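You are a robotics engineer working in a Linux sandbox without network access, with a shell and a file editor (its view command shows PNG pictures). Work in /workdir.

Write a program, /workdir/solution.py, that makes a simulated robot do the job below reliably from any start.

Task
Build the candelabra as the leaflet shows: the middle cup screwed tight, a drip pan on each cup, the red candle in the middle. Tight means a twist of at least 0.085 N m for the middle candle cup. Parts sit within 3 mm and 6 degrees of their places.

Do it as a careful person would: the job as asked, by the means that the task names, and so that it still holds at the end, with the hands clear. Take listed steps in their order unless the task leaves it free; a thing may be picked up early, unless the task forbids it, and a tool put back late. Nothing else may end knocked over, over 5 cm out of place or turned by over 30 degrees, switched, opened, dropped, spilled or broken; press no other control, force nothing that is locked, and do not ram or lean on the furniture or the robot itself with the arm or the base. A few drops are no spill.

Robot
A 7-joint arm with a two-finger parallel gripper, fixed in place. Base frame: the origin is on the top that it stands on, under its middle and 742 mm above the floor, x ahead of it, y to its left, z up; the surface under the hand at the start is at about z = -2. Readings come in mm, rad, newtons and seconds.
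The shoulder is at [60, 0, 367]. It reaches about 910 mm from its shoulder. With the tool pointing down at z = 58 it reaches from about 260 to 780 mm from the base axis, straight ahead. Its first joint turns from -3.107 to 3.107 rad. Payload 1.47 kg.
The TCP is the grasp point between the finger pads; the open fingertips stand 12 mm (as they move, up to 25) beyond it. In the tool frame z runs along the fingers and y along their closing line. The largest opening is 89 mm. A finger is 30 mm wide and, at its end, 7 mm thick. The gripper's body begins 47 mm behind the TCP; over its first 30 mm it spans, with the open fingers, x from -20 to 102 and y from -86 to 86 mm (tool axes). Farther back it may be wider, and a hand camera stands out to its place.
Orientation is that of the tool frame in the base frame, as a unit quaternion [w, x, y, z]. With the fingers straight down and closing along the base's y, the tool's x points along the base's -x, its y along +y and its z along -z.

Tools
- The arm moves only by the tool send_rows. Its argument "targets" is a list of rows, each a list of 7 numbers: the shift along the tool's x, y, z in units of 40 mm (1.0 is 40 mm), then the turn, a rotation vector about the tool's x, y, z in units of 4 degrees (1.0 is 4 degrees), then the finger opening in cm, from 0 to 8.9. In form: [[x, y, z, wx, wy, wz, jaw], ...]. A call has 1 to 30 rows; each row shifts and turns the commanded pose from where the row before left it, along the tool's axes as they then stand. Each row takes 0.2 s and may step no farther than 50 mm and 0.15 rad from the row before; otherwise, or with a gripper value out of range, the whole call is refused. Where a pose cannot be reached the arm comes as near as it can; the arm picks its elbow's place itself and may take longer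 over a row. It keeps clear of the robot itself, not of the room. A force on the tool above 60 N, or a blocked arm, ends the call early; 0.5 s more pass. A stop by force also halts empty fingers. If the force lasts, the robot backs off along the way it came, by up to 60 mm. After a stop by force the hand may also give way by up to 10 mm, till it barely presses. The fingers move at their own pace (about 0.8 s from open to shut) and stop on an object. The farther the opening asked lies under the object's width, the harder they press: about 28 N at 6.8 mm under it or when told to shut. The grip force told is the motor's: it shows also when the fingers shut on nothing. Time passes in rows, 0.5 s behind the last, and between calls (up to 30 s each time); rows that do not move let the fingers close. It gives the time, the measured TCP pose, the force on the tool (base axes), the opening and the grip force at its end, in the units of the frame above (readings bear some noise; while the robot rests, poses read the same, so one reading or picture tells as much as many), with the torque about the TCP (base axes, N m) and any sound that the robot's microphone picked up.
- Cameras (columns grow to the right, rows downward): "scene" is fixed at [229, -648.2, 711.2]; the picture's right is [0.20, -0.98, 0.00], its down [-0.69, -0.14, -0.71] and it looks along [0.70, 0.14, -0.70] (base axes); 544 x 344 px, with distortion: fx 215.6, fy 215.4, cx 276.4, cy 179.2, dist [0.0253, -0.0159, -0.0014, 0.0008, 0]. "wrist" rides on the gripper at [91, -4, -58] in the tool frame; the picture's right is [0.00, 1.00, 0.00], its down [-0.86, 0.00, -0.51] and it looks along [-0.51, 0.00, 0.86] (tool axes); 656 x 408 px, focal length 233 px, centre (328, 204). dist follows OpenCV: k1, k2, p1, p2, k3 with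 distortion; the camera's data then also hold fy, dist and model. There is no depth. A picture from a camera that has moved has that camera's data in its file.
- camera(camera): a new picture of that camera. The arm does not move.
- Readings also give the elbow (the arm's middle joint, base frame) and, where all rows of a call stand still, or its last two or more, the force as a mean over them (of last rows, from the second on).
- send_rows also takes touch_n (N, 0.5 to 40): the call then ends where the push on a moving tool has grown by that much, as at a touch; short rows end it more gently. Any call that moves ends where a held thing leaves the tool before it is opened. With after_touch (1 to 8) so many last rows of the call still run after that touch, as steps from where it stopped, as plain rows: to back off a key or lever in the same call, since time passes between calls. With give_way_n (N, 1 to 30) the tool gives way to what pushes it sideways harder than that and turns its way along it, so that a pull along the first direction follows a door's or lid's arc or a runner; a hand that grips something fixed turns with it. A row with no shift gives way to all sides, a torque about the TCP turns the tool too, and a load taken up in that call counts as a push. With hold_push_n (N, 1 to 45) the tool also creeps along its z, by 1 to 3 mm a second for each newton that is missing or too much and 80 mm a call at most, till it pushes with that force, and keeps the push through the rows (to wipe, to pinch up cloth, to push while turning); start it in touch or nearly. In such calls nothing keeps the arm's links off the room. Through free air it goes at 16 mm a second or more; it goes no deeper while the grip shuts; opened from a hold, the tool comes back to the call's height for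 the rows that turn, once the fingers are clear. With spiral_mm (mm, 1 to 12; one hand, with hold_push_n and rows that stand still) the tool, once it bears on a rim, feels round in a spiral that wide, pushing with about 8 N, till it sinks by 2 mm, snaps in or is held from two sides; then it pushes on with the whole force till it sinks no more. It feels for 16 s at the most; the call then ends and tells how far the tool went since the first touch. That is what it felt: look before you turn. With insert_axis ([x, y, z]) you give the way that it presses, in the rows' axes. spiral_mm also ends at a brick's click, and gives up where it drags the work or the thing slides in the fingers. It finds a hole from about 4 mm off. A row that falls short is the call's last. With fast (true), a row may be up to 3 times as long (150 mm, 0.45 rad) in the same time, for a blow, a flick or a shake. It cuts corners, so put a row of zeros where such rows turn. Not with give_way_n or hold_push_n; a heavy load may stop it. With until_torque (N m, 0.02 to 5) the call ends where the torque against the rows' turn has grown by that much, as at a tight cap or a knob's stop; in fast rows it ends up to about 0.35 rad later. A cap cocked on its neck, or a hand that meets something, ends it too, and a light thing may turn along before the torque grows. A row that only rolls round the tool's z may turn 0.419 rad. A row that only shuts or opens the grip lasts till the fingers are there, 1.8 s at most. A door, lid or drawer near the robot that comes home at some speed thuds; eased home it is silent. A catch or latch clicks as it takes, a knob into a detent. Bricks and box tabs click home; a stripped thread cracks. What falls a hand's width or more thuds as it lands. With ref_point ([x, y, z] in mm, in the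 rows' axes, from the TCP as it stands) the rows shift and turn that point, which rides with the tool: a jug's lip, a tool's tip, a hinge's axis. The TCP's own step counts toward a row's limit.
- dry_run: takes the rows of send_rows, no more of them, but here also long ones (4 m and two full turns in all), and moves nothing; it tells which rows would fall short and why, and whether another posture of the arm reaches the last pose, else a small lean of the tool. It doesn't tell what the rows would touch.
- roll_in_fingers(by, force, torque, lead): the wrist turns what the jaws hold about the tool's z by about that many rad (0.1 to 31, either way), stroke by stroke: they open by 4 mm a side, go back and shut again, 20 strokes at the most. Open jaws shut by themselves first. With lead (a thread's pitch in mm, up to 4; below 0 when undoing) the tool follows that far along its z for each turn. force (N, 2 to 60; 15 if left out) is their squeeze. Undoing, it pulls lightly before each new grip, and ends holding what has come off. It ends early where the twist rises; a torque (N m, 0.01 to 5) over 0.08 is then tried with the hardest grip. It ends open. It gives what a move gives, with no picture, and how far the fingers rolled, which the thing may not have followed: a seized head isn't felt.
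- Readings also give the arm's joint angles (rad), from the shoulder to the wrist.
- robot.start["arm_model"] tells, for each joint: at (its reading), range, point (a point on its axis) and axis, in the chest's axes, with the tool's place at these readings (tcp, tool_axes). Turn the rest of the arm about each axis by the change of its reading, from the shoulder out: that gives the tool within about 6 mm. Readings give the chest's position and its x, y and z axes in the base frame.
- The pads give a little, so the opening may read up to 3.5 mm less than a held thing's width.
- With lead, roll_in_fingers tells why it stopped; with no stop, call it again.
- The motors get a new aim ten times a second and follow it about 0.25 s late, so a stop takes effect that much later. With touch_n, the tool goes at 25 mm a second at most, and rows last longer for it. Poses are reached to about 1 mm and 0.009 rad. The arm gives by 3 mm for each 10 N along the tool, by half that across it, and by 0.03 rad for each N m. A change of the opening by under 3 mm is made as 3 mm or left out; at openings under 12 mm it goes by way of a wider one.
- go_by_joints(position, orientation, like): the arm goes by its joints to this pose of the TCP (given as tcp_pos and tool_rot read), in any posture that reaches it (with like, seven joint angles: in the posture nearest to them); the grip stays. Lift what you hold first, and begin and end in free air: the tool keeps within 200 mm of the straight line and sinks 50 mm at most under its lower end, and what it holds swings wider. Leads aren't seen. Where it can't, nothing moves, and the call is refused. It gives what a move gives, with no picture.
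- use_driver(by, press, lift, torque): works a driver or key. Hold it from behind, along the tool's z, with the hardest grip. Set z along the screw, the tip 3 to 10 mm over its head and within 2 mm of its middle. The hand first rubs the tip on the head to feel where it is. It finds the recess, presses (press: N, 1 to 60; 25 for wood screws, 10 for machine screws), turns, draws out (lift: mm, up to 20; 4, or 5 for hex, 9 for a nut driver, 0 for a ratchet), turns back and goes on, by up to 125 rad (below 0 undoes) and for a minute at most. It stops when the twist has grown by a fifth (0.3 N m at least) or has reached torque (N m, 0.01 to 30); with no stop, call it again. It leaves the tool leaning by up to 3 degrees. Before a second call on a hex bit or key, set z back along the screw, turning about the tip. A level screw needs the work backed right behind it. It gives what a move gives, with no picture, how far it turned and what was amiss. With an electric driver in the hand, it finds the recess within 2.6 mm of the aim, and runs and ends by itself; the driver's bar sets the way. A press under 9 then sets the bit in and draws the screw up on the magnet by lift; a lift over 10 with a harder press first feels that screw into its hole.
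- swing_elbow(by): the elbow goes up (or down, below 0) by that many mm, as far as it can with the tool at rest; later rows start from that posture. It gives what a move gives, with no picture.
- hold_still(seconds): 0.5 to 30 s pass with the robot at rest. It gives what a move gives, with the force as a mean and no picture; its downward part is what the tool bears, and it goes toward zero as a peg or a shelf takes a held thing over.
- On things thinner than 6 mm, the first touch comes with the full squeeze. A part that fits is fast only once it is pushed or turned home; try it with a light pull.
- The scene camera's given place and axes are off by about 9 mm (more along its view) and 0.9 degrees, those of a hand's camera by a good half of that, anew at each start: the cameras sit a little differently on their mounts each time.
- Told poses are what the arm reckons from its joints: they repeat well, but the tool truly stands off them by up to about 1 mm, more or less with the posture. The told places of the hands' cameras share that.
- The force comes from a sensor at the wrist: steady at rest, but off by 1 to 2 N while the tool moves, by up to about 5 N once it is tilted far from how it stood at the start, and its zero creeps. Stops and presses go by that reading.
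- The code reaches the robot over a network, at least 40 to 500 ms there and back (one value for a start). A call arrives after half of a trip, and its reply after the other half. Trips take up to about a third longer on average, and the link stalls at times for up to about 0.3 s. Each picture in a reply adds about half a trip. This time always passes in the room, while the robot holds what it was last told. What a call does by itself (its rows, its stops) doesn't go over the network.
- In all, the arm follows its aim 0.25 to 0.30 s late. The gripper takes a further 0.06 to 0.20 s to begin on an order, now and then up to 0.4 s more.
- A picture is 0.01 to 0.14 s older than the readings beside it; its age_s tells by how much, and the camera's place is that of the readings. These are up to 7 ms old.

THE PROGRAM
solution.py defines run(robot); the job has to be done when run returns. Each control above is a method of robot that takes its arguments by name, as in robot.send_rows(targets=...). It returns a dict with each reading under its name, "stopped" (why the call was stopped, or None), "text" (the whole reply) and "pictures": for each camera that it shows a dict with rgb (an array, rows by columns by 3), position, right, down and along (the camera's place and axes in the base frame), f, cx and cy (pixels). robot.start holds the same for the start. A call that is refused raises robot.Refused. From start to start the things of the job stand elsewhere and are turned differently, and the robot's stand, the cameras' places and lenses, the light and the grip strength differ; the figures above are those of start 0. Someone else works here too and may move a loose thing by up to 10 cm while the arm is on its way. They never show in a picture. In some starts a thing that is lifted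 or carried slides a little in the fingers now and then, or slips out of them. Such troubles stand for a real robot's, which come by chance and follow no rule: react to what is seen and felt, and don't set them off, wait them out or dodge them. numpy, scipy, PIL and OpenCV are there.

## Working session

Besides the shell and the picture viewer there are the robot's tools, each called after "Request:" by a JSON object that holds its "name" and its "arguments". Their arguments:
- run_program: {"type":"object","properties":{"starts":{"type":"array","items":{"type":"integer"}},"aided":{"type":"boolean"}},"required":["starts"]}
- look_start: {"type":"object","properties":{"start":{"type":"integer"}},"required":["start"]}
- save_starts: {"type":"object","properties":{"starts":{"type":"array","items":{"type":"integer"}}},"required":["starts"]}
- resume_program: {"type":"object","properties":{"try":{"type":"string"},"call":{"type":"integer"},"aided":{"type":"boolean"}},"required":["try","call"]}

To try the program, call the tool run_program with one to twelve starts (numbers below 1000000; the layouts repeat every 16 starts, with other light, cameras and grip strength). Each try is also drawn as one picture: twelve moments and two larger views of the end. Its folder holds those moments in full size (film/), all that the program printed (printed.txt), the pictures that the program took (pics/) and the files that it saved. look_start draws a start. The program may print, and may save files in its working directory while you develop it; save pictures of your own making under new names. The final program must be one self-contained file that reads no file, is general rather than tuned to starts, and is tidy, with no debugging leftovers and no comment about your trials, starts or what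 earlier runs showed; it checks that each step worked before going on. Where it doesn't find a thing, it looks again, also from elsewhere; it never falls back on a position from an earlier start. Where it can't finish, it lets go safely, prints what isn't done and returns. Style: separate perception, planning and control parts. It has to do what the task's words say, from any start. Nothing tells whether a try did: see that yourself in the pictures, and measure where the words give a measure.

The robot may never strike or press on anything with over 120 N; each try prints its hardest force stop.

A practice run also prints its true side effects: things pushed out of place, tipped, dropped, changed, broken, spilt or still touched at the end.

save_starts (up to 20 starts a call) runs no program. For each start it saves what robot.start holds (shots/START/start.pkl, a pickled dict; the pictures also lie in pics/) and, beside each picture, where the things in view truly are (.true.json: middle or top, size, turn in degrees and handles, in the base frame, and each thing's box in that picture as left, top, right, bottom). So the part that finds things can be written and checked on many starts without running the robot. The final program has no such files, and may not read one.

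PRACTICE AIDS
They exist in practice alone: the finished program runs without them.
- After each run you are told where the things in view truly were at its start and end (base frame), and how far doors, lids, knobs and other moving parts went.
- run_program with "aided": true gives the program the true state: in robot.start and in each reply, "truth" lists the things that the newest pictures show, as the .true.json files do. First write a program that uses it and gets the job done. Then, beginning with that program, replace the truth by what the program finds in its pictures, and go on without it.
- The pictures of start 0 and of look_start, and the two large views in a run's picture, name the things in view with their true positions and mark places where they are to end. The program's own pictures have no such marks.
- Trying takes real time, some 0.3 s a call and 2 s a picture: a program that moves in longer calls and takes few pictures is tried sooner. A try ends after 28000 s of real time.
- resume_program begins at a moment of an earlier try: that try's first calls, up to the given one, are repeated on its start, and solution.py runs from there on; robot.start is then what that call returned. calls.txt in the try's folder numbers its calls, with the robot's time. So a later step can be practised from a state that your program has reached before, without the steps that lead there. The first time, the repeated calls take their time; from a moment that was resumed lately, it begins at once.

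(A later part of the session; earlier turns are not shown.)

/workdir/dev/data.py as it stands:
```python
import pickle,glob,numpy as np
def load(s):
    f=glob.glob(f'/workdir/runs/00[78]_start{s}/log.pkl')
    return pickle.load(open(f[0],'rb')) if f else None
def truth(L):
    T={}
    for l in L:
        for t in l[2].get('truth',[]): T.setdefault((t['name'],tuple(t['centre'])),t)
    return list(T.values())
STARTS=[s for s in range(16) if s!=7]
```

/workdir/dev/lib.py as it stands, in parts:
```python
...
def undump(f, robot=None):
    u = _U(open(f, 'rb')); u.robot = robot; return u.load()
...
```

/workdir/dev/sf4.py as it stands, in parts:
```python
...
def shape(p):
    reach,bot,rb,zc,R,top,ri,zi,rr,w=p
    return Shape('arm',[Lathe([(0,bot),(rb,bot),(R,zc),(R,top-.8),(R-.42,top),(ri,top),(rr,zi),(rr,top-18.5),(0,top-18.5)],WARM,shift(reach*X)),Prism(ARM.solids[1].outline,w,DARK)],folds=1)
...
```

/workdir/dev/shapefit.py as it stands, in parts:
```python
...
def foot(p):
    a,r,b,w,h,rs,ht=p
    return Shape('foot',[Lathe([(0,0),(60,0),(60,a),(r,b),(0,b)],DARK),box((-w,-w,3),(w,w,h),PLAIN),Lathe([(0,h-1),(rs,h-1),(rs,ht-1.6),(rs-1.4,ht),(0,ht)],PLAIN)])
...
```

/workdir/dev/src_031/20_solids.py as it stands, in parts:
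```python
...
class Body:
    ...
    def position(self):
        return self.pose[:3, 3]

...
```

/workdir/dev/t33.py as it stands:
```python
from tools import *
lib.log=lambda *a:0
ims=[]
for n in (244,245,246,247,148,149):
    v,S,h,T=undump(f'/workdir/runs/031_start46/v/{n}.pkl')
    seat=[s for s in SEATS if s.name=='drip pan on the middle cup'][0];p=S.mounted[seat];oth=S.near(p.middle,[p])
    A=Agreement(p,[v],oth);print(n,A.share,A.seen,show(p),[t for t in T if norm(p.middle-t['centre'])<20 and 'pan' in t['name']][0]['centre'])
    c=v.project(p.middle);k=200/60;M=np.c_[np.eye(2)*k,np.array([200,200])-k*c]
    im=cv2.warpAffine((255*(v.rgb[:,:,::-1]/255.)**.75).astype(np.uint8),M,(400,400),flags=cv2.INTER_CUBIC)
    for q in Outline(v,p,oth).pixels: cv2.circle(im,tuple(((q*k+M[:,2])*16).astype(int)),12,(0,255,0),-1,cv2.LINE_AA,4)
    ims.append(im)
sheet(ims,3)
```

```bash
cd /workdir && cat src/36_scene.py && cd dev && sed -i "s/,\[t for t in T if norm(p.middle-t\['centre'\])<20 and 'pan' in t\['name'\]\]\[0\]\['centre'\])/)/" t33.py && timeout 300 python3 t33.py
```

```text
class Scene:
    """What is known about the things on the table."""

    def __init__(self):
        self.screens, self.clutter, self.loose = [STAND], [], []
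        self.foot = self.rack = self.block = self.tabletop = None
        self.mounted, self.unchecked = {}, []
        self.work_lost = self.work_measured = False

    @property
    def table(self):
        return self.foot.position[2] if self.foot else 0.0

    @property
    def work(self):
        """The candelabra as far as it is built."""
        return compound("candelabra", [self.foot, *self.mounted.values()], self.foot.pose)

    @property
    def skyline(self):
        """The height of the tallest thing that could be shifted about."""
        return self.work.surface[:, 2].max()

    def bodies(self, without=()):
        known = [*self.screens, self.foot, self.rack, self.block, *self.mounted.values(), *self.loose]
        return [body for body in known if body and body not in without]

    def obstacles(self, without=()):
        return self.bodies(without) + self.clutter

    def near(self, point, without=()):
        """The bodies that may hide something at this point."""
        return [body for body in self.bodies(without) if norm(body.middle - point) < body.radius + 130]

    def mark_tabletop(self):
        """Takes the area between the robot and the things on the table to be table."""
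        things = [body for body in (self.foot, self.rack, self.block) if body]
        corners = [body.point(grid(*zip(*body.shape.bounds)) * 0.7) for body in things]
        self.tabletop = Delaunay(np.vstack([ORIGIN, *corners, *[body.middle for body in self.loose]])[:, :2])

    def on_table(self, points):
        return self.tabletop.find_simplex(points[:, :2]) >= 0

    def seat_pose(self, seat):
        carrier = self.mounted.get(seat.carrier, self.foot)
        return carrier.pose @ frame(seat.place[:3, :3], self.foot.scale * seat.place[:3, 3])

    def lying(self, shape):
        return [body for body in self.loose if body.shape is shape]

    def missing(self):
        """The shapes of which fewer lie about than are still needed."""
        needed = Counter(seat.shape for seat in SEATS if seat not in self.mounted)
        return list(needed - Counter(body.shape for body in self.loose))

    def move_work(self, pose):
        change = pose @ inverse(self.foot.pose)
        self.foot = self.foot.at(pose)
        self.mounted = {seat: body.at(change @ body.pose) for seat, body in self.mounted.items()}

    def measure_work(self, views):
        """Takes up how the foot's stem is turned or, once that is covered, how the bare arms hang."""
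        if len(self.mounted) < 2:
            self.foot = refine_foot(self.foot, views, list(self.mounted.values()))
            self.loose = [Body(body.shape, body.pose, self.foot.scale) for body in self.loose]
        carriers = [seat.carrier for seat in self.mounted]
        for seat, part in self.mounted.items():
            if seat.shape is ARM and seat not in carriers:
                self.mounted[seat] = self.part_over(seat, views) or part
        self.work_measured = True

    def follow_seat(self, seat, views):
        """Takes up small shifts of the candelabra and of the part that has the seat; false if they are gone."""
        if not self.follow_work(views):
            return False
        if seat.carrier:
            carrier = self.mounted[seat.carrier]
            rocks = seat.carrier.shape is HUB and len(views) > 1
            prior = leeway(1, 1) if rocks else leeway((1, 1, 0.1), (0.2, 0.2, 1))
            self.mounted[seat.carrier] = fit(carrier, views, prior, self.near(carrier.middle, [carrier]), (3, 1.5))
        return True

    def part_over(self, seat, views, freedom=2.0):
        """The part that was put into the seat, where the views show it: in the seat or above it; else None."""
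        part = self.mounted.get(seat) or Body(seat.shape, self.seat_pose(seat), self.foot.scale)
        others = self.near(part.middle, [part])
        tries = [fit(part.at(shift(height * Z) @ part.pose), views, leeway((freedom, freedom, 2), freedom), others, (4, 2, 1.5, 1.5))
                 for height in np.arange(0, seat.gates[0] + 3, 5)]
        return likeliest(tries, views, others, 0.45)

    def misfit(self, seat, part):
        """How far a part is from its seat, where 1 is four fifths of what the task allows."""
        seated = part.at(self.seat_pose(seat))
        return max(norm(part.middle - seated.middle) / 2.4, angle_between(part.axis, seated.axis) / rad(4.8))

    def distance_from_arms(self, points):
        """How far the points are, seen from above, from where the arms are or will be."""
        arms = [Body(ARM, self.seat_pose(seat), self.foot.scale) for seat in SEATS if seat.shape is ARM]
        return cKDTree(np.vstack([arm.surface[:, :2] for arm in arms])).query(points[..., :2])[0]

    def open_seats(self):
        return next((seats for step in STEPS if (seats := [seat for seat in step if seat not in self.mounted])), [])

    def follow_work(self, views):
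        """Takes up a small shift of the candelabra; false if it is no longer where it was."""
        others = self.near(self.foot.middle, [self.foot, *self.mounted.values()])
        turning = 3 if len(self.mounted) > 1 else 0.3
        work = fit(self.work, views, leeway((3, 3, 0), (0, 0, turning)), others, (5, 2.5, 1.5), self.foot.position)
        agreement = Agreement(work, views, others, 1.5)
        if agreement.share > 0.5:
            self.move_work(work.pose)
        self.work_lost = agreement.share <= 0.5 and agreement.seen >= 30
        return not self.work_lost

    def find_work(self, views):
        """Finds the candelabra again after it was moved."""
        work, tries = self.work, []
        for spot in dark_discs(views, self.foot.position, 260, self.table, self.screens):
            near = best_views(views, spot + 60 * Z, 3, self.screens)
            for yaw in rad(np.arange(0, 360, 15 if len(self.mounted) > 1 else 360)):
                guess = work.at(frame(work.pose[:3, :3], spot) @ turn(yaw * Z))
                tries.append(fit(guess, near, leeway((10, 10, 0), (0, 0, 10)), self.screens, (8, 4, 2, 1.5), spot))
        work = likeliest(tries, views, self.screens, 0.5)
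        if work:
            self.move_work(work.pose)
            self.work_lost = self.work_measured = False
        return work is not None

    def refitted(self, body, views, prior):
        """The body as these views show it; None if it is not there."""
        others = self.near(body.middle, [body])
        fitted = fit(body, views, prior, others, (6, 3, 1.5, 1.5))
        return fitted if Agreement(fitted, views, others, 1.3).share > 0.55 else None

    def replace(self, old, new):
        self.loose = [body for body in self.loose if body is not old] + [new] * (new is not None)
        return new

    def update(self, part, views, prior):
        return self.replace(part, self.refitted(part, views, prior))

    def still_there(self, body, views):
        """False if the views show that the body is no longer where it was."""
        close = [view for view in views if view.frames(view.project(body.middle), 15) and norm(view.eye - body.middle) < 420]
        agreement = Agreement(body, close, self.near(body.middle, [body]), 2.5)
        return agreement.seen < 40 or agreement.share > 0.45

    def forget_moved(self, views):
        self.loose = [body for body in self.loose if self.still_there(body, views)]

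    def dismount(self, seat, part):
        """The seat is empty again and its part, if seen, loose; so is a candle that stands in the way of a pan."""
        later = [other for other in self.mounted if seat.shape is PAN and other.shape in CANDLES and other.carrier is seat.carrier]
        self.loose += [self.mounted.pop(other) for other in later] + [part] * (part is not None)
        del self.mounted[seat]
        self.unchecked = [other for other in self.unchecked if other in self.mounted]

    def adopt_seated(self):
        """A loose part that is found to sit in its seat counts as mounted."""
        for seat, part in itertools.product(self.open_seats(), self.loose):
            if part.shape is seat.shape is not CUP and self.misfit(seat, part) < 1:
                self.mounted[seat] = part
                self.unchecked.append(seat)
                self.replace(part, None)

    def search(self, views, centre, half):
        """Adds the missing parts that the views show; returns the spots that stay unexplained."""
        identifier = Identifier(views, self.foot, self.screens)
        unexplained = []
        for spot, shapes in coloured_spots(views, centre, half, self.foot, self.screens):
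            if set(shapes) & set(self.missing()) and not self.explains(spot):
                body = identifier.identify(spot, shapes, self.bodies(self.screens))
                if body and not self.explains(body.middle):
                    self.loose.append(body)
                else:
                    unexplained.append(spot)
        standing = [body for body in self.loose if body.shape in CANDLES and body.axis[2] > 0.97]
        if not self.block or sum(self.block.distance(candle.position[None])[0] > 0 for candle in standing) > 1:
            self.block = find_block(standing, views, self.foot, self.screens) or self.block
        return [spot for spot in unexplained if not self.explains(spot)]

    def explains(self, spot):
        column = spot - np.outer([0, 10, 20], Z)
        return any(body.distance(column).min() < 12 for body in [*self.loose, *self.mounted.values()])
244 0.099143198500658 123.424 <drip pan [522.19   0.36 177.72] s=1.113 tilt=0.5 yaw=-54.3 >
245 0.1244288891532678 119.07 <drip pan [522.15   0.78 177.72] s=1.113 tilt=0.5 yaw=-54.2 >
246 0.19157244659707662 122.584 <drip pan [522.2    0.57 177.72] s=1.113 tilt=0.5 yaw=-54.1 >
247 0.10265410133120403 122.30399999999997 <drip pan [522.19   0.57 177.72] s=1.113 tilt=0.5 yaw=-54.1 >
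148 0.721253795016355 214.872 <drip pan [522.42   0.55 177.49] s=1.113 tilt=0.0 yaw=-54.1 >
149 0.6230657769343189 219.75800000000004 <drip pan [522.32   0.3  177.49] s=1.113 tilt=0.0 yaw=-54.2 >
```

```bash
cd /workdir && cat src/30_view.py; grep -n "def likeliest" -A22 src/34_search.py
```

```text
# =====================================================================================
# Perception
# =====================================================================================

class View:
    """A picture of the wrist camera, and where the camera and the hand stood."""

    def __init__(self, picture, joints, opening):
        self.rgb, self.focal = picture["rgb"], picture["f"]
        self.centre = np.array([picture["cx"], picture["cy"]]) - 0.5
        self.told = axes_frame(picture["down"], picture["along"], picture["position"])
        self.joints, self.opening = joints, opening
        self.camera = self.tool = self.held = None
        self.table_colour = np.array([190.0, 175.0, 150.0])

    @property
    def eye(self):
        return self.camera[:3, 3]

    @cached_property
    def hand(self):
        return [fingers_at(self.tool, self.opening)]

    def project(self, points):
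        local = (points - self.eye) @ self.camera[:3, :3]
        return self.centre + self.focal * local[..., :2] / np.maximum(local[..., 2:], 1.0)

    def directions(self, pixels):
        """The rays through the pixels, in the camera's axes."""
        return unit(np.insert((pixels - self.centre) / self.focal, 2, 1.0, axis=-1))

    def frames(self, pixels, border=3):
        return (abs(pixels - self.centre) < self.centre - border).all(-1)

    def millimetres_per_pixel(self, point):
        return max(dot(point - self.eye, self.camera[:3, 2]), 40) / self.focal

    def hidden(self, points, bodies, depth=0.3):
        rays, lengths = unit(self.eye - points), norm(self.eye - points, axis=1)
        result = np.zeros(len(points), bool)
        for body in bodies:
            result |= body.crossed(points, rays, 0.5 + 3 * max(-depth, 0), lengths, depth)
        return result

    def uncovered(self, bodies):
        """An image that is 1 where neither the hand nor these bodies show."""
        mask = np.ones(self.rgb.shape[:2], np.uint8)
        for body in [*self.hand, *bodies]:
            for solid in body.shape.solids:
                points = body.point(apply(solid.pose, solid.surface(20)))
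                points = points[dot(points - self.eye, self.camera[:3, 2]) > 15]
                if len(points):
                    cv2.fillConvexPoly(mask, cv2.convexHull(self.project(points).astype(np.int32)), 0)
        mask[[0, -1]] = mask[:, [0, -1]] = 0
        return cv2.erode(mask, np.ones((7, 7), np.uint8))

    @cached_property
    def clear(self):
        return self.uncovered([])

    @cached_property
    def image(self):
        return cv2.GaussianBlur(self.rgb.astype(np.float32), (0, 0), 0.7)

    @cached_property
    def features(self):
        """The rays to distinctive spots, and how each spot looks."""
        sift = cv2.SIFT_create(1200, contrastThreshold=0.02, enable_precise_upscale=True)
        spots, looks = sift.detectAndCompute(cv2.cvtColor(self.rgb, cv2.COLOR_RGB2GRAY), self.clear)
        if not spots:
            return (), ()
        return self.directions(np.array([spot.pt for spot in spots])), unit(np.sqrt(looks)).astype(np.float32)

    def set_table_colour(self, colour):
        self.table_colour = colour
        vars(self).pop("colours", None)

    @cached_property
    def colours(self):
        """How well each pixel fits DARK, WARM, GREEN and RED, judged against the table's colour."""
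        level = np.log((self.image + 8) / (self.table_colour + 8).astype(np.float32))
        warmth, redness = level[..., 0] - level[..., 2], level[..., 0] - level[..., 1]
        light = np.maximum(self.image[..., 0], self.image[..., 1])
        shade = light / np.percentile(light[::4, ::4], 80)
        red = ramp(redness, 0.3, 0.55) * ramp(redness - 0.5 * warmth, 0.0, 0.15)
        green = ramp(-redness, 0.04, 0.13) * ramp(0.5 * warmth - redness, 0.05, 0.15)
        warm = ramp(warmth + 0.5 * redness, 0.14, 0.65)
        dark = ramp(shade, 0.68, 0.48) * ramp(warmth, 0.35, 0.15) * (1 - green)
        return cv2.merge([channel.astype(np.float32) for channel in (dark, warm, green, red)])

    def colour_at(self, pixels, colour):
        values = sample(self.colours, pixels)
        index = np.broadcast_to(np.minimum(colour, RED), values.shape[:-1])
        return np.take_along_axis(values, index[..., None], -1)[..., 0]


def sample(image, pixels):
    """The image interpolated at any array of pixel positions."""
    flat = pixels.reshape(-1, 2).astype(np.float32)
    count = len(flat)
    flat = np.concatenate([flat, np.zeros((256 - count % 256, 2), np.float32)]).reshape(-1, 256, 2)
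    values = cv2.remap(image, flat.clip(-9, 9999), None, cv2.INTER_LINEAR, borderMode=cv2.BORDER_REPLICATE)
    return values.reshape(-1, *image.shape[2:])[:count].reshape(pixels.shape[:-1] + image.shape[2:])


class Outline:
    """The edges of a body that one view should show."""

    def __init__(self, view, body, others, spacing=2.0):
        size = view.millimetres_per_pixel(body.middle)
        columns = body.edges(view.eye, max(spacing * size, body.radius / 40))
        keep = view.frames(view.project(columns[0]))
        keep[keep] = ~view.hidden(columns[0][keep], [body])
        keep[keep] = ~view.hidden(columns[0][keep], [*others, *view.hand], -size)
        self.view = view
        self.points, tangents, outward, self.contour, self.colour = (c[keep] for c in columns)
        self.pixels = view.project(self.points)
        across = unit(view.project(self.points + 0.1 * tangents) - self.pixels)[:, ::-1] * [1, -1]
        outside = dot(across, view.project(self.points + 0.1 * outward) - self.pixels) > 0
        self.normals = np.where(outside[:, None], across, -across)

    def values(self):
        """How much each point counts: more on the contour, and less where several fall on one spot of the picture."""
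        _, spot, crowd = np.unique(self.pixels // 3 @ [1, 1000], return_inverse=True, return_counts=True)
        return np.where(self.contour, 1.4, 0.56) / crowd[spot]

    def match(self, reach):
        """Looks across each edge for its like in the picture: offsets (pixels) and their weights."""
        steps = np.arange(-reach - 2, reach + 2.01, 0.5)
        pixels = self.pixels[:, None] + steps[:, None] * self.normals[:, None]
        profile = sample(self.view.image, pixels)
        contrast = norm(profile[:, 4:-2] - profile[:, 2:-4], axis=-1)
        left, middle, right = contrast[:, :-2], contrast[:, 1:-1], contrast[:, 2:]
        strength = middle / np.sqrt(profile[:, 4:-4].mean(-1) + 20)
        fits = self.view.colour_at(pixels, self.colour[:, None])
        inner, outer = fits[:, :-8], fits[:, 8:]
        coloured = (self.contour & (self.colour != PLAIN))[:, None]
        likely = np.where(coloured, 0.15 + 0.15 * inner + 0.7 * np.maximum(inner - outer, 0), 0.5)
        peaks = (middle >= left) & (middle > right)
        score = peaks * strength * likely * np.exp(-0.5 * (steps[4:-4] / reach) ** 2)
        best = np.arange(len(score)), score.argmax(1)
        curve = np.minimum(left[best] - 2 * middle[best] + right[best], -1e-6)
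        offsets = steps[4:-4][best[1]] + np.clip(0.25 * (left[best] - right[best]) / curve, -0.3, 0.3)
        return offsets, peaks[best] * ramp(strength[best], 0.4, 1.6) * likely[best]

    def slopes(self, pivot):
        """How the edges move across themselves with a shift, a turn about the pivot and a growth."""
        camera = self.view.camera[:3, :3]
        local = (self.points - self.view.eye) @ camera
        depthwise = -dot(self.normals, local[:, :2]) / local[:, 2]
        pull = (np.c_[self.normals, depthwise] * self.view.focal / local[:, 2:]) @ camera.T
        levers = self.points - pivot
        return np.c_[pull, np.cross(levers, pull), dot(levers, pull)]


def leeway(position, rotation, scale=0.0, axes=np.eye(3)):
    """How far a fit may go: deviations in mm, in degrees (along and about the axes) and in scale."""
    spreads = np.r_[np.broadcast_to(position, 3), rad(np.broadcast_to(rotation, 3)), scale] + 1e-5
    basis = np.eye(7)
    basis[:3, :3] = basis[3:6, 3:6] = axes
    return basis @ np.diag(spreads ** -2.0) @ basis.T


EDGE_NOISE = 1.2


def fit(body, views, prior, others=(), reaches=(6, 3, 1.5), pivot=None):
    """Moves a body until its edges lie on the edges in the views."""
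    pivot = body.middle if pivot is None else pivot
    total = np.zeros(7)
    for reach in reaches if views else ():
        outlines = [Outline(view, body, others) for view in views]
        slopes = np.vstack([o.slopes(pivot) for o in outlines])
        offsets, weights = joined([o.match(reach) for o in outlines])
        if reach > 3:
            weights = weights * np.concatenate([o.contour for o in outlines])
        step = np.zeros(7)
        for tolerance in np.geomspace(reach, max(reach / 4, 0.45), 8):
            trust = weights / (1 + ((offsets - slopes @ step) / tolerance) ** 2) ** 2 / EDGE_NOISE ** 2
            weighted = slopes.T * trust
            step = np.linalg.solve(weighted @ slopes + prior, weighted @ offsets - prior @ total)
        total += step
        pose = shift(step[6] * (body.position - pivot)) @ body.pose
        body = Body(body.shape, shift(step[:3]) @ turned_about(pose, step[3:6], pivot), body.scale * (1 + step[6]))
        pivot = pivot + step[:3]
    return body


class Agreement:
    """How far the views bear out a body's edges, in place and in colour."""

    def __init__(self, body, views, others=(), tolerance=1.0, off_colour=0.2):
        self.borne = self.seen = 0.0
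        for view in views:
            outline = Outline(view, body, others)
            offsets, weights = outline.match(2 * tolerance)
            inside = view.colour_at(outline.pixels - 2 * outline.normals, outline.colour)
            inside = np.where(outline.colour == PLAIN, 1, np.interp(inside, (0, 0.3), (off_colour, 1)))
            value = outline.values()
            self.borne += (value * inside * ramp(weights, 0, 0.2) * np.exp(-0.5 * (offsets / tolerance) ** 2)).sum()
            self.seen += value.sum()
        self.share = self.borne / (self.seen + 5)
        self.evidence = self.borne - 0.6 * self.seen
53:def likeliest(bodies, views, others, least):
54-    """The body with the most evidence in the views, if they bear out enough of it."""
55-    judged = [(Agreement(body, views, others), body) for body in bodies]
56-    judged = [(agreement.evidence, body) for agreement, body in judged if agreement.share > least]
57-    return max(judged, key=lambda pair: pair[0])[1] if judged else None
58-
59-
60-def leaflet_faces(pose, across, views):
61-    """Each view's picture of a leaflet's face at this pose, and where the view shows that face."""
62-    points = apply(pose, across[:, None, None] * Y + np.arange(25, 240, 2.5)[:, None] * (Z - LEAFLET_LEAN * X))
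63-    for view in views:
64-        pixels = view.project(points)
65-        seen = (dot(unit(view.eye - points), pose[:3, 0] + LEAFLET_LEAN * Z) > 0.25) & (sample(view.clear, pixels) > 0)
66-        if seen.any():
67-            yield np.log(sample(view.image, pixels)[..., 2] + 20), seen
68-
69-
70-def print_agreement(pose, views):
71-    """From 0 to 1: how well the views agree on the print of a leaflet at this pose."""
72-    total = energy = count = 0
73-    for light, seen in leaflet_faces(pose, np.arange(-200, 201, 2.5), views):
74-        detail = seen * np.tanh(20 * (cv2.GaussianBlur(light, (0, 0), 1) - cv2.GaussianBlur(light, (0, 0), 3)))
75-        total, energy, count = total + detail, energy + detail ** 2, count + seen
```

View /workdir/dev/a.png

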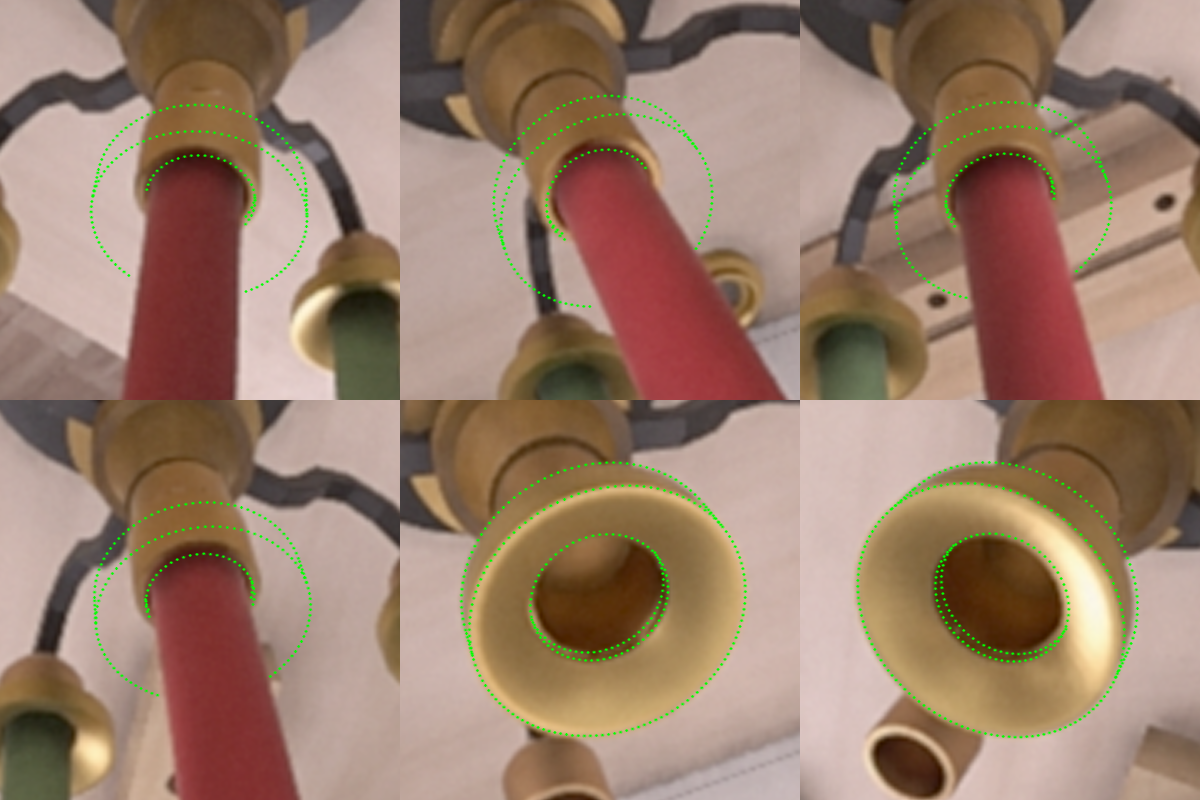

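```bash
cd /workdir
cd dev && cat > t34.py <<'E'
from tools import *
lib.log=lambda *a:0
for n in range(146,248):
    v,S,h,T=undump(f'/workdir/runs/031_start46/v/{n}.pkl')
    print(n,h.part.shape.name if h else '-',[(t['name'],np.round(t['centre']).astype(int).tolist()) for t in T if 'pan' in t['name']], S.foot.position.round())
E
timeout 300 python3 t34.py | cut -c1-260 | sed 's/drip pan//g;s/drip_pan//g'
```

```text
146  [('', [523, 2, 191]), ('', [394, 303, 7]), ('', [259, 379, 7]), ('', [235, 50, 7])] [523.   1.   0.]
147  [('', [522, 2, 176]), ('', [394, 303, 7]), ('', [259, 379, 7]), ('', [235, 50, 7])] [523.   1.   0.]
148 - [('', [522, 2, 176]), ('', [394, 303, 7]), ('', [259, 379, 7]), ('', [235, 50, 7])] [523.   1.   0.]
149 - [('', [522, 2, 176]), ('', [394, 303, 7]), ('', [259, 379, 7]), ('', [235, 50, 7])] [523.   1.   0.]
150 - [('', [522, 2, 176]), ('', [394, 303, 7]), ('', [259, 379, 7]), ('', [235, 50, 7])] [523.   1.   0.]
151 - [('', [522, 2, 176]), ('', [394, 303, 7]), ('', [259, 379, 7]), ('', [235, 50, 7])] [523.   1.   0.]
152 - [('', [522, 2, 176]), ('', [394, 303, 7]), ('', [259, 379, 7]), ('', [235, 50, 7])] [523.   1.   0.]
153 - [('', [522, 2, 176]), ('', [394, 303, 7]), ('', [259, 379, 7]), ('', [235, 50, 7])] [523.   1.   0.]
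154  [('', [522, 2, 176]), ('', [394, 303, 67]), ('', [259, 379, 7]), ('', [235, 50, 7])] [523.   1.   0.]
155  [('', [522, 2, 176]), ('', [583, -79, 193]), ('', [259, 379, 7]), ('', [235, 50, 7])] [523.   1.   0.]
156  [('', [522, 2, 176]), ('', [582, -79, 148]), ('', [259, 379, 7]), ('', [235, 50, 7])] [524.   1.   0.]
157  [('', [520, -94, 31]), ('', [583, -80, 132]), ('', [259, 379, 7]), ('', [235, 50, 7])] [524.   0.   0.]
158 - [('', [443, -181, 7]), ('', [582, -80, 132]), ('', [259, 379, 7]), ('', [235, 50, 7])] [524.   0.   0.]
159 - [('', [443, -181, 7]), ('', [582, -80, 132]), ('', [259, 379, 7]), ('', [235, 50, 7])] [524.   0.   0.]
160 - [('', [443, -181, 7]), ('', [582, -80, 132]), ('', [259, 379, 7]), ('', [235, 50, 7])] [524.   0.   0.]
161 - [('', [443, -181, 7]), ('', [582, -80, 132]), ('', [259, 379, 7]), ('', [235, 50, 7])] [524.   0.   0.]
162 - [('', [443, -181, 7]), ('', [582, -80, 132]), ('', [259, 379, 7]), ('', [235, 50, 7])] [524.   0.   0.]
163 - [('', [443, -181, 7]), ('', [582, -80, 132]), ('', [259, 379, 7]), ('', [235, 50, 7])] [524.   0.   0.]
164  [('', [443, -181, 7]), ('', [582, -80, 132]), ('', [259, 379, 7]), ('', [235, 50, 67])] [524.   0.   0.]
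165  [('', [443, -181, 7]), ('', [582, -80, 132]), ('', [259, 379, 7]), ('', [441, -57, 194])] [524.   0.   0.]
166  [('', [443, -181, 7]), ('', [582, -80, 132]), ('', [259, 379, 7]), ('', [440, -55, 149])] [523.   0.   0.]
167  [('', [443, -181, 7]), ('', [581, -79, 132]), ('', [259, 379, 7]), ('', [440, -55, 133])] [523.   0.   0.]
168 - [('', [443, -181, 7]), ('', [582, -79, 132]), ('', [259, 379, 7]), ('', [440, -55, 132])] [523.   0.   0.]
169 - [('', [443, -181, 7]), ('', [582, -79, 132]), ('', [259, 379, 7]), ('', [440, -55, 132])] [523.   1.   0.]
170 - [('', [443, -181, 7]), ('', [582, -79, 132]), ('', [259, 379, 7]), ('', [440, -55, 132])] [523.   1.   0.]
171 - [('', [443, -181, 7]), ('', [582, -79, 132]), ('', [259, 379, 7]), ('', [440, -55, 132])] [523.   1.   0.]
172 - [('', [443, -181, 7]), ('', [582, -79, 132]), ('', [259, 379, 7]), ('', [440, -55, 132])] [523.   1.   0.]
173 - [('', [443, -181, 7]), ('', [582, -79, 132]), ('', [259, 379, 7]), ('', [440, -55, 132])] [523.   1.   0.]
174  [('', [443, -181, 7]), ('', [582, -79, 132]), ('', [259, 379, 7]), ('', [440, -55, 132])] [523.   1.   0.]
175  [('', [443, -181, 7]), ('', [582, -79, 132]), ('', [259, 379, 7]), ('', [440, -55, 132])] [523.   1.   0.]
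176  [('', [443, -181, 7]), ('', [582, -79, 132]), ('', [259, 379, 7]), ('', [440, -55, 132])] [523.   1.   0.]
177  [('', [443, -181, 7]), ('', [582, -79, 132]), ('', [259, 379, 7]), ('', [440, -55, 132])] [523.   1.   0.]
178 - [('', [443, -181, 7]), ('', [582, -79, 132]), ('', [259, 379, 7]), ('', [440, -55, 132])] [523.   1.   0.]
179 - [('', [443, -181, 7]), ('', [582, -79, 132]), ('', [259, 379, 7]), ('', [440, -55, 132])] [523.   1.   0.]
180 - [('', [443, -181, 7]), ('', [582, -79, 132]), ('', [259, 379, 7]), ('', [440, -55, 132])] [523.   1.   0.]
181 - [('', [443, -181, 7]), ('', [582, -79, 132]), ('', [259, 379, 7]), ('', [440, -55, 132])] [523.   1.   0.]
182 - [('', [443, -181, 7]), ('', [582, -79, 132]), ('', [259, 379, 7]), ('', [440, -55, 132])] [523.   1.   0.]
183 - [('', [443, -181, 7]), ('', [582, -79, 132]), ('', [259, 379, 7]), ('', [440, -55, 132])] [523.   1.   0.]
184  [('', [443, -181, 7]), ('', [582, -79, 132]), ('', [260, 379, 67]), ('', [440, -55, 132])] [523.   1.   0.]
185  [('', [443, -181, 7]), ('', [582, -79, 132]), ('', [607, 60, 189]), ('', [440, -55, 132])] [523.   1.   0.]
186  [('', [443, -181, 7]), ('', [582, -79, 132]), ('', [606, 60, 144]), ('', [440, -55, 132])] [524.   1.   0.]
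187  [('', [443, -181, 7]), ('', [582, -79, 132]), ('', [606, 61, 128]), ('', [439, -55, 132])] [524.   1.   0.]
188 - [('', [443, -181, 7]), ('', [582, -79, 132]), ('', [606, 61, 128]), ('', [439, -55, 132])] [524.   1.   0.]
189 - [('', [443, -181, 7]), ('', [582, -79, 132]), ('', [606, 61, 128]), ('', [439, -55, 132])] [524.   1.   0.]
190 - [('', [443, -181, 7]), ('', [582, -79, 132]), ('', [606, 61, 128]), ('', [439, -55, 132])] [524.   1.   0.]
191 - [('', [443, -181, 7]), ('', [582, -79, 132]), ('', [606, 61, 128]), ('', [439, -55, 132])] [524.   1.   0.]
192 - [('', [443, -181, 7]), ('', [582, -79, 132]), ('', [606, 61, 128]), ('', [439, -55, 132])] [524.   1.   0.]
193 - [('', [443, -181, 7]), ('', [582, -79, 132]), ('', [606, 61, 128]), ('', [439, -55, 132])] [524.   1.   0.]
194 green candle [('', [443, -181, 7]), ('', [582, -79, 132]), ('', [606, 61, 128]), ('', [439, -55, 132])] [524.   1.   0.]
195 green candle [('', [443, -181, 7]), ('', [582, -79, 132]), ('', [606, 61, 128]), ('', [439, -55, 132])] [524.   1.   0.]
196 green candle [('', [443, -181, 7]), ('', [582, -79, 132]), ('', [606, 61, 128]), ('', [439, -55, 132])] [523.   0.   0.]
197 green candle [('', [443, -181, 7]), ('', [582, -79, 132]), ('', [606, 61, 128]), ('', [440, -55, 132])] [524.   0.   0.]
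198 - [('', [443, -181, 7]), ('', [582, -79, 132]), ('', [606, 61, 128]), ('', [440, -55, 132])] [524.   0.   0.]
199 - [('', [443, -181, 7]), ('', [582, -79, 132]), ('', [606, 61, 128]), ('', [440, -55, 132])] [523.   0.   0.]
200 - [('', [443, -181, 7]), ('', [582, -79, 132]), ('', [606, 61, 128]), ('', [440, -55, 132])] [523.   0.   0.]
201 - [('', [443, -181, 7]), ('', [582, -79, 132]), ('', [606, 61, 128]), ('', [440, -55, 132])] [523.   0.   0.]
202 - [('', [443, -181, 7]), ('', [582, -79, 132]), ('', [606, 61, 128]), ('', [440, -55, 132])] [523.   0.   0.]
203 - [('', [443, -181, 7]), ('', [582, -79, 132]), ('', [606, 61, 128]), ('', [440, -55, 132])] [523.   0.   0.]
204 green candle [('', [443, -181, 7]), ('', [582, -79, 132]), ('', [606, 61, 128]), ('', [440, -55, 132])] [523.   0.   0.]
205 green candle [('', [443, -181, 7]), ('', [582, -79, 132]), ('', [606, 61, 128]), ('', [440, -55, 132])] [523.   0.   0.]
206 green candle [('', [443, -181, 7]), ('', [582, -79, 132]), ('', [606, 61, 128]), ('', [440, -55, 132])] [523.   0.   0.]
207 green candle [('', [443, -181, 7]), ('', [582, -79, 132]), ('', [606, 61, 128]), ('', [440, -56, 132])] [523.   0.   0.]
208 - [('', [443, -181, 7]), ('', [582, -79, 132]), ('', [606, 61, 128]), ('', [440, -56, 132])] [523.   0.   0.]
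209 - [('', [443, -181, 7]), ('', [582, -79, 132]), ('', [606, 61, 128]), ('', [440, -56, 132])] [523.   0.   0.]
210 - [('', [443, -181, 7]), ('', [582, -79, 132]), ('', [606, 61, 128]), ('', [440, -56, 132])] [523.   0.   0.]
211 - [('', [443, -181, 7]), ('', [582, -79, 132]), ('', [606, 61, 128]), ('', [440, -56, 132])] [523.   0.   0.]
212 - [('', [443, -181, 7]), ('', [582, -79, 132]), ('', [606, 61, 128]), ('', [440, -56, 132])] [523.   0.   0.]
213 - [('', [443, -181, 7]), ('', [582, -79, 132]), ('', [606, 61, 128]), ('', [440, -56, 132])] [523.   0.   0.]
214 green candle [('', [443, -181, 7]), ('', [582, -79, 132]), ('', [606, 61, 128]), ('', [440, -56, 132])] [523.   0.   0.]
215 green candle [('', [443, -181, 7]), ('', [582, -79, 132]), ('', [606, 61, 128]), ('', [440, -56, 132])] [523.   0.   0.]
216 green candle [('', [443, -181, 7]), ('', [582, -79, 132]), ('', [606, 61, 128]), ('', [440, -56, 132])] [523.   1.   0.]
217 green candle [('', [443, -181, 7]), ('', [582, -79, 132]), ('', [606, 61, 128]), ('', [440, -56, 132])] [523.   1.   0.]
218 - [('', [443, -181, 7]), ('', [582, -79, 132]), ('', [606, 61, 128]), ('', [440, -56, 132])] [523.   1.   0.]
219 - [('', [443, -181, 7]), ('', [582, -79, 132]), ('', [606, 61, 128]), ('', [440, -56, 132])] [524.   0.   0.]
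220 - [('', [443, -181, 7]), ('', [582, -79, 132]), ('', [606, 61, 128]), ('', [440, -56, 132])] [523.   0.   0.]
221 - [('', [443, -181, 7]), ('', [582, -79, 132]), ('', [606, 61, 128]), ('', [440, -56, 132])] [523.   0.   0.]
222 - [('', [443, -181, 7]), ('', [582, -79, 132]), ('', [606, 61, 128]), ('', [440, -56, 132])] [523.   0.   0.]
223 - [('', [443, -181, 7]), ('', [582, -79, 132]), ('', [606, 61, 128]), ('', [440, -56, 132])] [523.   0.   0.]
224 green candle [('', [443, -181, 7]), ('', [582, -79, 132]), ('', [606, 61, 128]), ('', [440, -56, 132])] [523.   0.   0.]
225 green candle [('', [443, -181, 7]), ('', [582, -79, 132]), ('', [606, 61, 128]), ('', [440, -56, 132])] [523.   0.   0.]
226 green candle [('', [443, -181, 7]), ('', [582, -79, 132]), ('', [606, 61, 128]), ('', [440, -56, 132])] [523.   0.   0.]
227 green candle [('', [443, -181, 7]), ('', [582, -79, 132]), ('', [607, 60, 128]), ('', [440, -55, 132])] [523.   1.   0.]
228 - [('', [443, -181, 7]), ('', [582, -79, 132]), ('', [606, 60, 128]), ('', [440, -56, 132])] [523.   0.   0.]
229 - [('', [443, -181, 7]), ('', [582, -79, 132]), ('', [606, 60, 128]), ('', [440, -56, 132])] [523.   0.   0.]
230 - [('', [443, -181, 7]), ('', [582, -79, 132]), ('', [606, 60, 128]), ('', [440, -56, 132])] [523.   0.   0.]
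231 - [('', [443, -181, 7]), ('', [582, -79, 132]), ('', [606, 60, 128]), ('', [440, -56, 132])] [523.   0.   0.]
232 - [('', [443, -181, 7]), ('', [582, -79, 132]), ('', [606, 60, 128]), ('', [440, -56, 132])] [523.   0.   0.]
233 - [('', [443, -181, 7]), ('', [582, -79, 132]), ('', [606, 60, 128]), ('', [440, -56, 132])] [523.   0.   0.]
234 red candle [('', [443, -181, 7]), ('', [582, -79, 132]), ('', [606, 60, 128]), ('', [440, -56, 132])] [523.   0.   0.]
235 red candle [('', [443, -181, 7]), ('', [582, -79, 132]), ('', [606, 60, 128]), ('', [440, -56, 132])] [523.   0.   0.]
236 red candle [('', [443, -181, 7]), ('', [582, -79, 132]), ('', [606, 60, 128]), ('', [440, -56, 132])] [523.   0.   0.]
237 red candle [('', [443, -181, 7]), ('', [583, -79, 132]), ('', [606, 61, 128]), ('', [440, -56, 132])] [523.   0.   0.]
238 - [('', [443, -181, 7]), ('', [583, -79, 132]), ('', [606, 61, 128]), ('', [440, -56, 132])] [523.   0.   0.]
239 - [('', [443, -181, 7]), ('', [583, -79, 132]), ('', [606, 61, 128]), ('', [440, -56, 132])] [523.   0.   0.]
240 - [('', [443, -181, 7]), ('', [583, -79, 132]), ('', [606, 61, 128]), ('', [440, -56, 132])] [523.   0.   0.]
241 - [('', [443, -181, 7]), ('', [583, -79, 132]), ('', [606, 61, 128]), ('', [440, -56, 132])] [523.   0.   0.]
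242 - [('', [443, -181, 7]), ('', [583, -79, 132]), ('', [606, 61, 128]), ('', [440, -56, 132])] [523.   0.   0.]
243 - [('', [443, -181, 7]), ('', [583, -79, 132]), ('', [606, 61, 128]), ('', [440, -56, 132])] [523.   0.   0.]
244 - [('', [443, -181, 7]), ('', [583, -79, 132]), ('', [606, 61, 128]), ('', [440, -56, 132])] [523.   0.   0.]
245 - [('', [443, -181, 7]), ('', [583, -79, 132]), ('', [606, 61, 128]), ('', [440, -56, 132])] [523.   1.   0.]
246 - [('', [443, -181, 7]), ('', [583, -79, 132]), ('', [606, 61, 128]), ('', [440, -56, 132])] [523.   1.   0.]
247 - [('', [443, -181, 7]), ('', [583, -79, 132]), ('', [606, 61, 128]), ('', [440, -56, 132])] [523.   1.   0.]
```

```bash
cd /workdir && grep -n "view 15[3-8]$" runs/031_start46/log.txt; awk '/view 154$/,/view 158$/' runs/031_start46/log.txt | cut -c1-260
```

```text
1178:[739] view 153
1184:[744] view 154
1193:[749] view 155
1199:[752] view 156
1207:[756] view 157
1218:[762] view 158
[744] view 154
[744] grasp  -> None  
[744] fetch  -> None  
[744] === advance [drip pan on the first arm] real=1395 cpu=126
[745]     go_b dq=0.02 dp=0.3 t=1461 p=[392.5 303.5 253. ] F=[0.4 0.1 0.8] w=50.4 Tz=0.02   
[746]     go_b dq=0.01 dp=1.2 t=1463 p=[582.2 -81.7 253.4] F=[ 0.  -0.1  0.8] w=50.4 Tz=0.02   
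[747]     send n=7 sum=[ 2.2  -1.97 40.65] {'touch_n': 4.0} t=1465 p=[583.2 -78.3 212.4] F=[0.  0.2 0.5] w=50.4 Tz=0.02   
[748]     hold  t=1466 p=[583.1 -78.3 212.6] F=[-0.1  0.4  0.6] w=50.4 Tz=0.02   
[749] hold 0.77 seen=365 moved [ 0.02  0.01 -0.  ] deg [ 0.01  0.08 -0.05] <drip pan [582.71 -79.27 194.45] s=1.113 tilt=1.1 yaw=-24.7 | drip pan err=[-0.29 -0.27  1.45] tilt=2 yaw=70.0>
[749] view 155
[749] follow_work [[v155]] -> True <foot [523.62   0.52  74.46] s=1.113 tilt=0.0 yaw=36.0 | candelabra foot err=[ 0.62 -0.48  1.46] tilt=0 yaw=-145.0> 
[749] follow_seat [drip pan on the first arm [v155]] -> True P[582.01 -80.65 126.77] 
[750]     send n=9 sum=[ 1.91  0.78 44.94] {'touch_n': 2.8} t=1469 p=[582.9 -79.4 167.6] F=[-0.1  0.   0.6] w=50.4 Tz=0.02   
[751]     hold  t=1470 p=[582.8 -79.3 167.8] F=[ 0.  -0.1  0.6] w=50.4 Tz=0.02   
[752] hold 0.69 seen=365 moved [-0.05 -0.    0.1 ] deg [-0.02 -0.21  0.  ] <drip pan [582.47 -80.29 149.25] s=1.113 tilt=1.3 yaw=-24.8 | drip pan err=[ 0.47 -1.29  1.25] tilt=2 yaw=70.0>
[752] view 156
[752] follow_work [[v156]] -> True <foot [523.87   0.36  74.46] s=1.113 tilt=0.0 yaw=36.0 | candelabra foot err=[ 0.87 -0.64  1.46] tilt=0 yaw=-145.0> 
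[752] follow_seat [drip pan on the first arm [v156]] -> True P[582.37 -80.66 126.75] 
[753]     send n=2 sum=[0.55 0.07 6.9 ] {'touch_n': 2.8} t=1473 p=[583.1 -79.5 161.1] F=[-0.1  0.1  0.7] w=50.4 Tz=0.02   
[754]     send n=28 sum=[ 0.79 -0.01 20.22] {'touch_n': 1.5} t=1477 p=[583.2 -79.3 151.1] F=[0.  0.1 1.7] w=50.4 Tz=0.03 stopped in row 21: TOUCH's line, as far along as the tool got  
[754] lower  -> -1.79 at 1.5 N dev=[0.   0.44] rel=[ 87.08 -48.59] 
[755]     hold  t=1478 p=[583.3 -79.3 151.1] F=[-0.1  0.2  1.7] w=50.4 Tz=0.02   
[756] hold 0.73 seen=320 moved [ 0.11 -0.03 -0.1 ] deg [-0.03 -0.06  0.09] <drip pan [583.12 -80.42 132.73] s=1.113 tilt=1.4 yaw=-24.9 | drip pan err=[ 0.12 -0.42  0.73] tilt=2 yaw=70.0>
[756] view 157
[756] follow_work [[v157]] -> True <foot [523.94   0.17  74.46] s=1.113 tilt=0.0 yaw=36.0 | candelabra foot err=[ 0.94 -0.83  1.46] tilt=0 yaw=-145.0> 
[757]     send n=1 sum=[0. 0. 0.]  t=1480 p=[582.9 -79.3 151. ] F=[-0.1 -0.1  1.3] w=66.4 Tz=0.02   
[758]     send n=6 sum=[ -2.37   0.1  -59.85]  t=1482 p=[582.6 -79.4 211.1] F=[-0.1 -0.3  0.8] w=66.4 Tz=0.02   
[758] release  -> None  
[758] insert  -> True  cpu=1.9
[758] deliver  -> None  cpu=1.9
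[758] === advance [drip pan on the second arm] real=1418 cpu=128
[759]     go_b dq=0.01 dp=1.0 t=1483 p=[583.2 -78.2 221.8] F=[ 0.4 -0.1  1.2] w=66.4 Tz=0.02   
[760]     go_b dq=0.00 dp=0.3 t=1484 p=[564.2 -54.6 239.4] F=[0.3 0.9 0.7] w=66.4 Tz=0.03   
[761]     hold  t=1485 p=[564.2 -54.7 239.3] F=[0.2 1.  0.3] w=66.4 Tz=0.03   
[762] view 158
```

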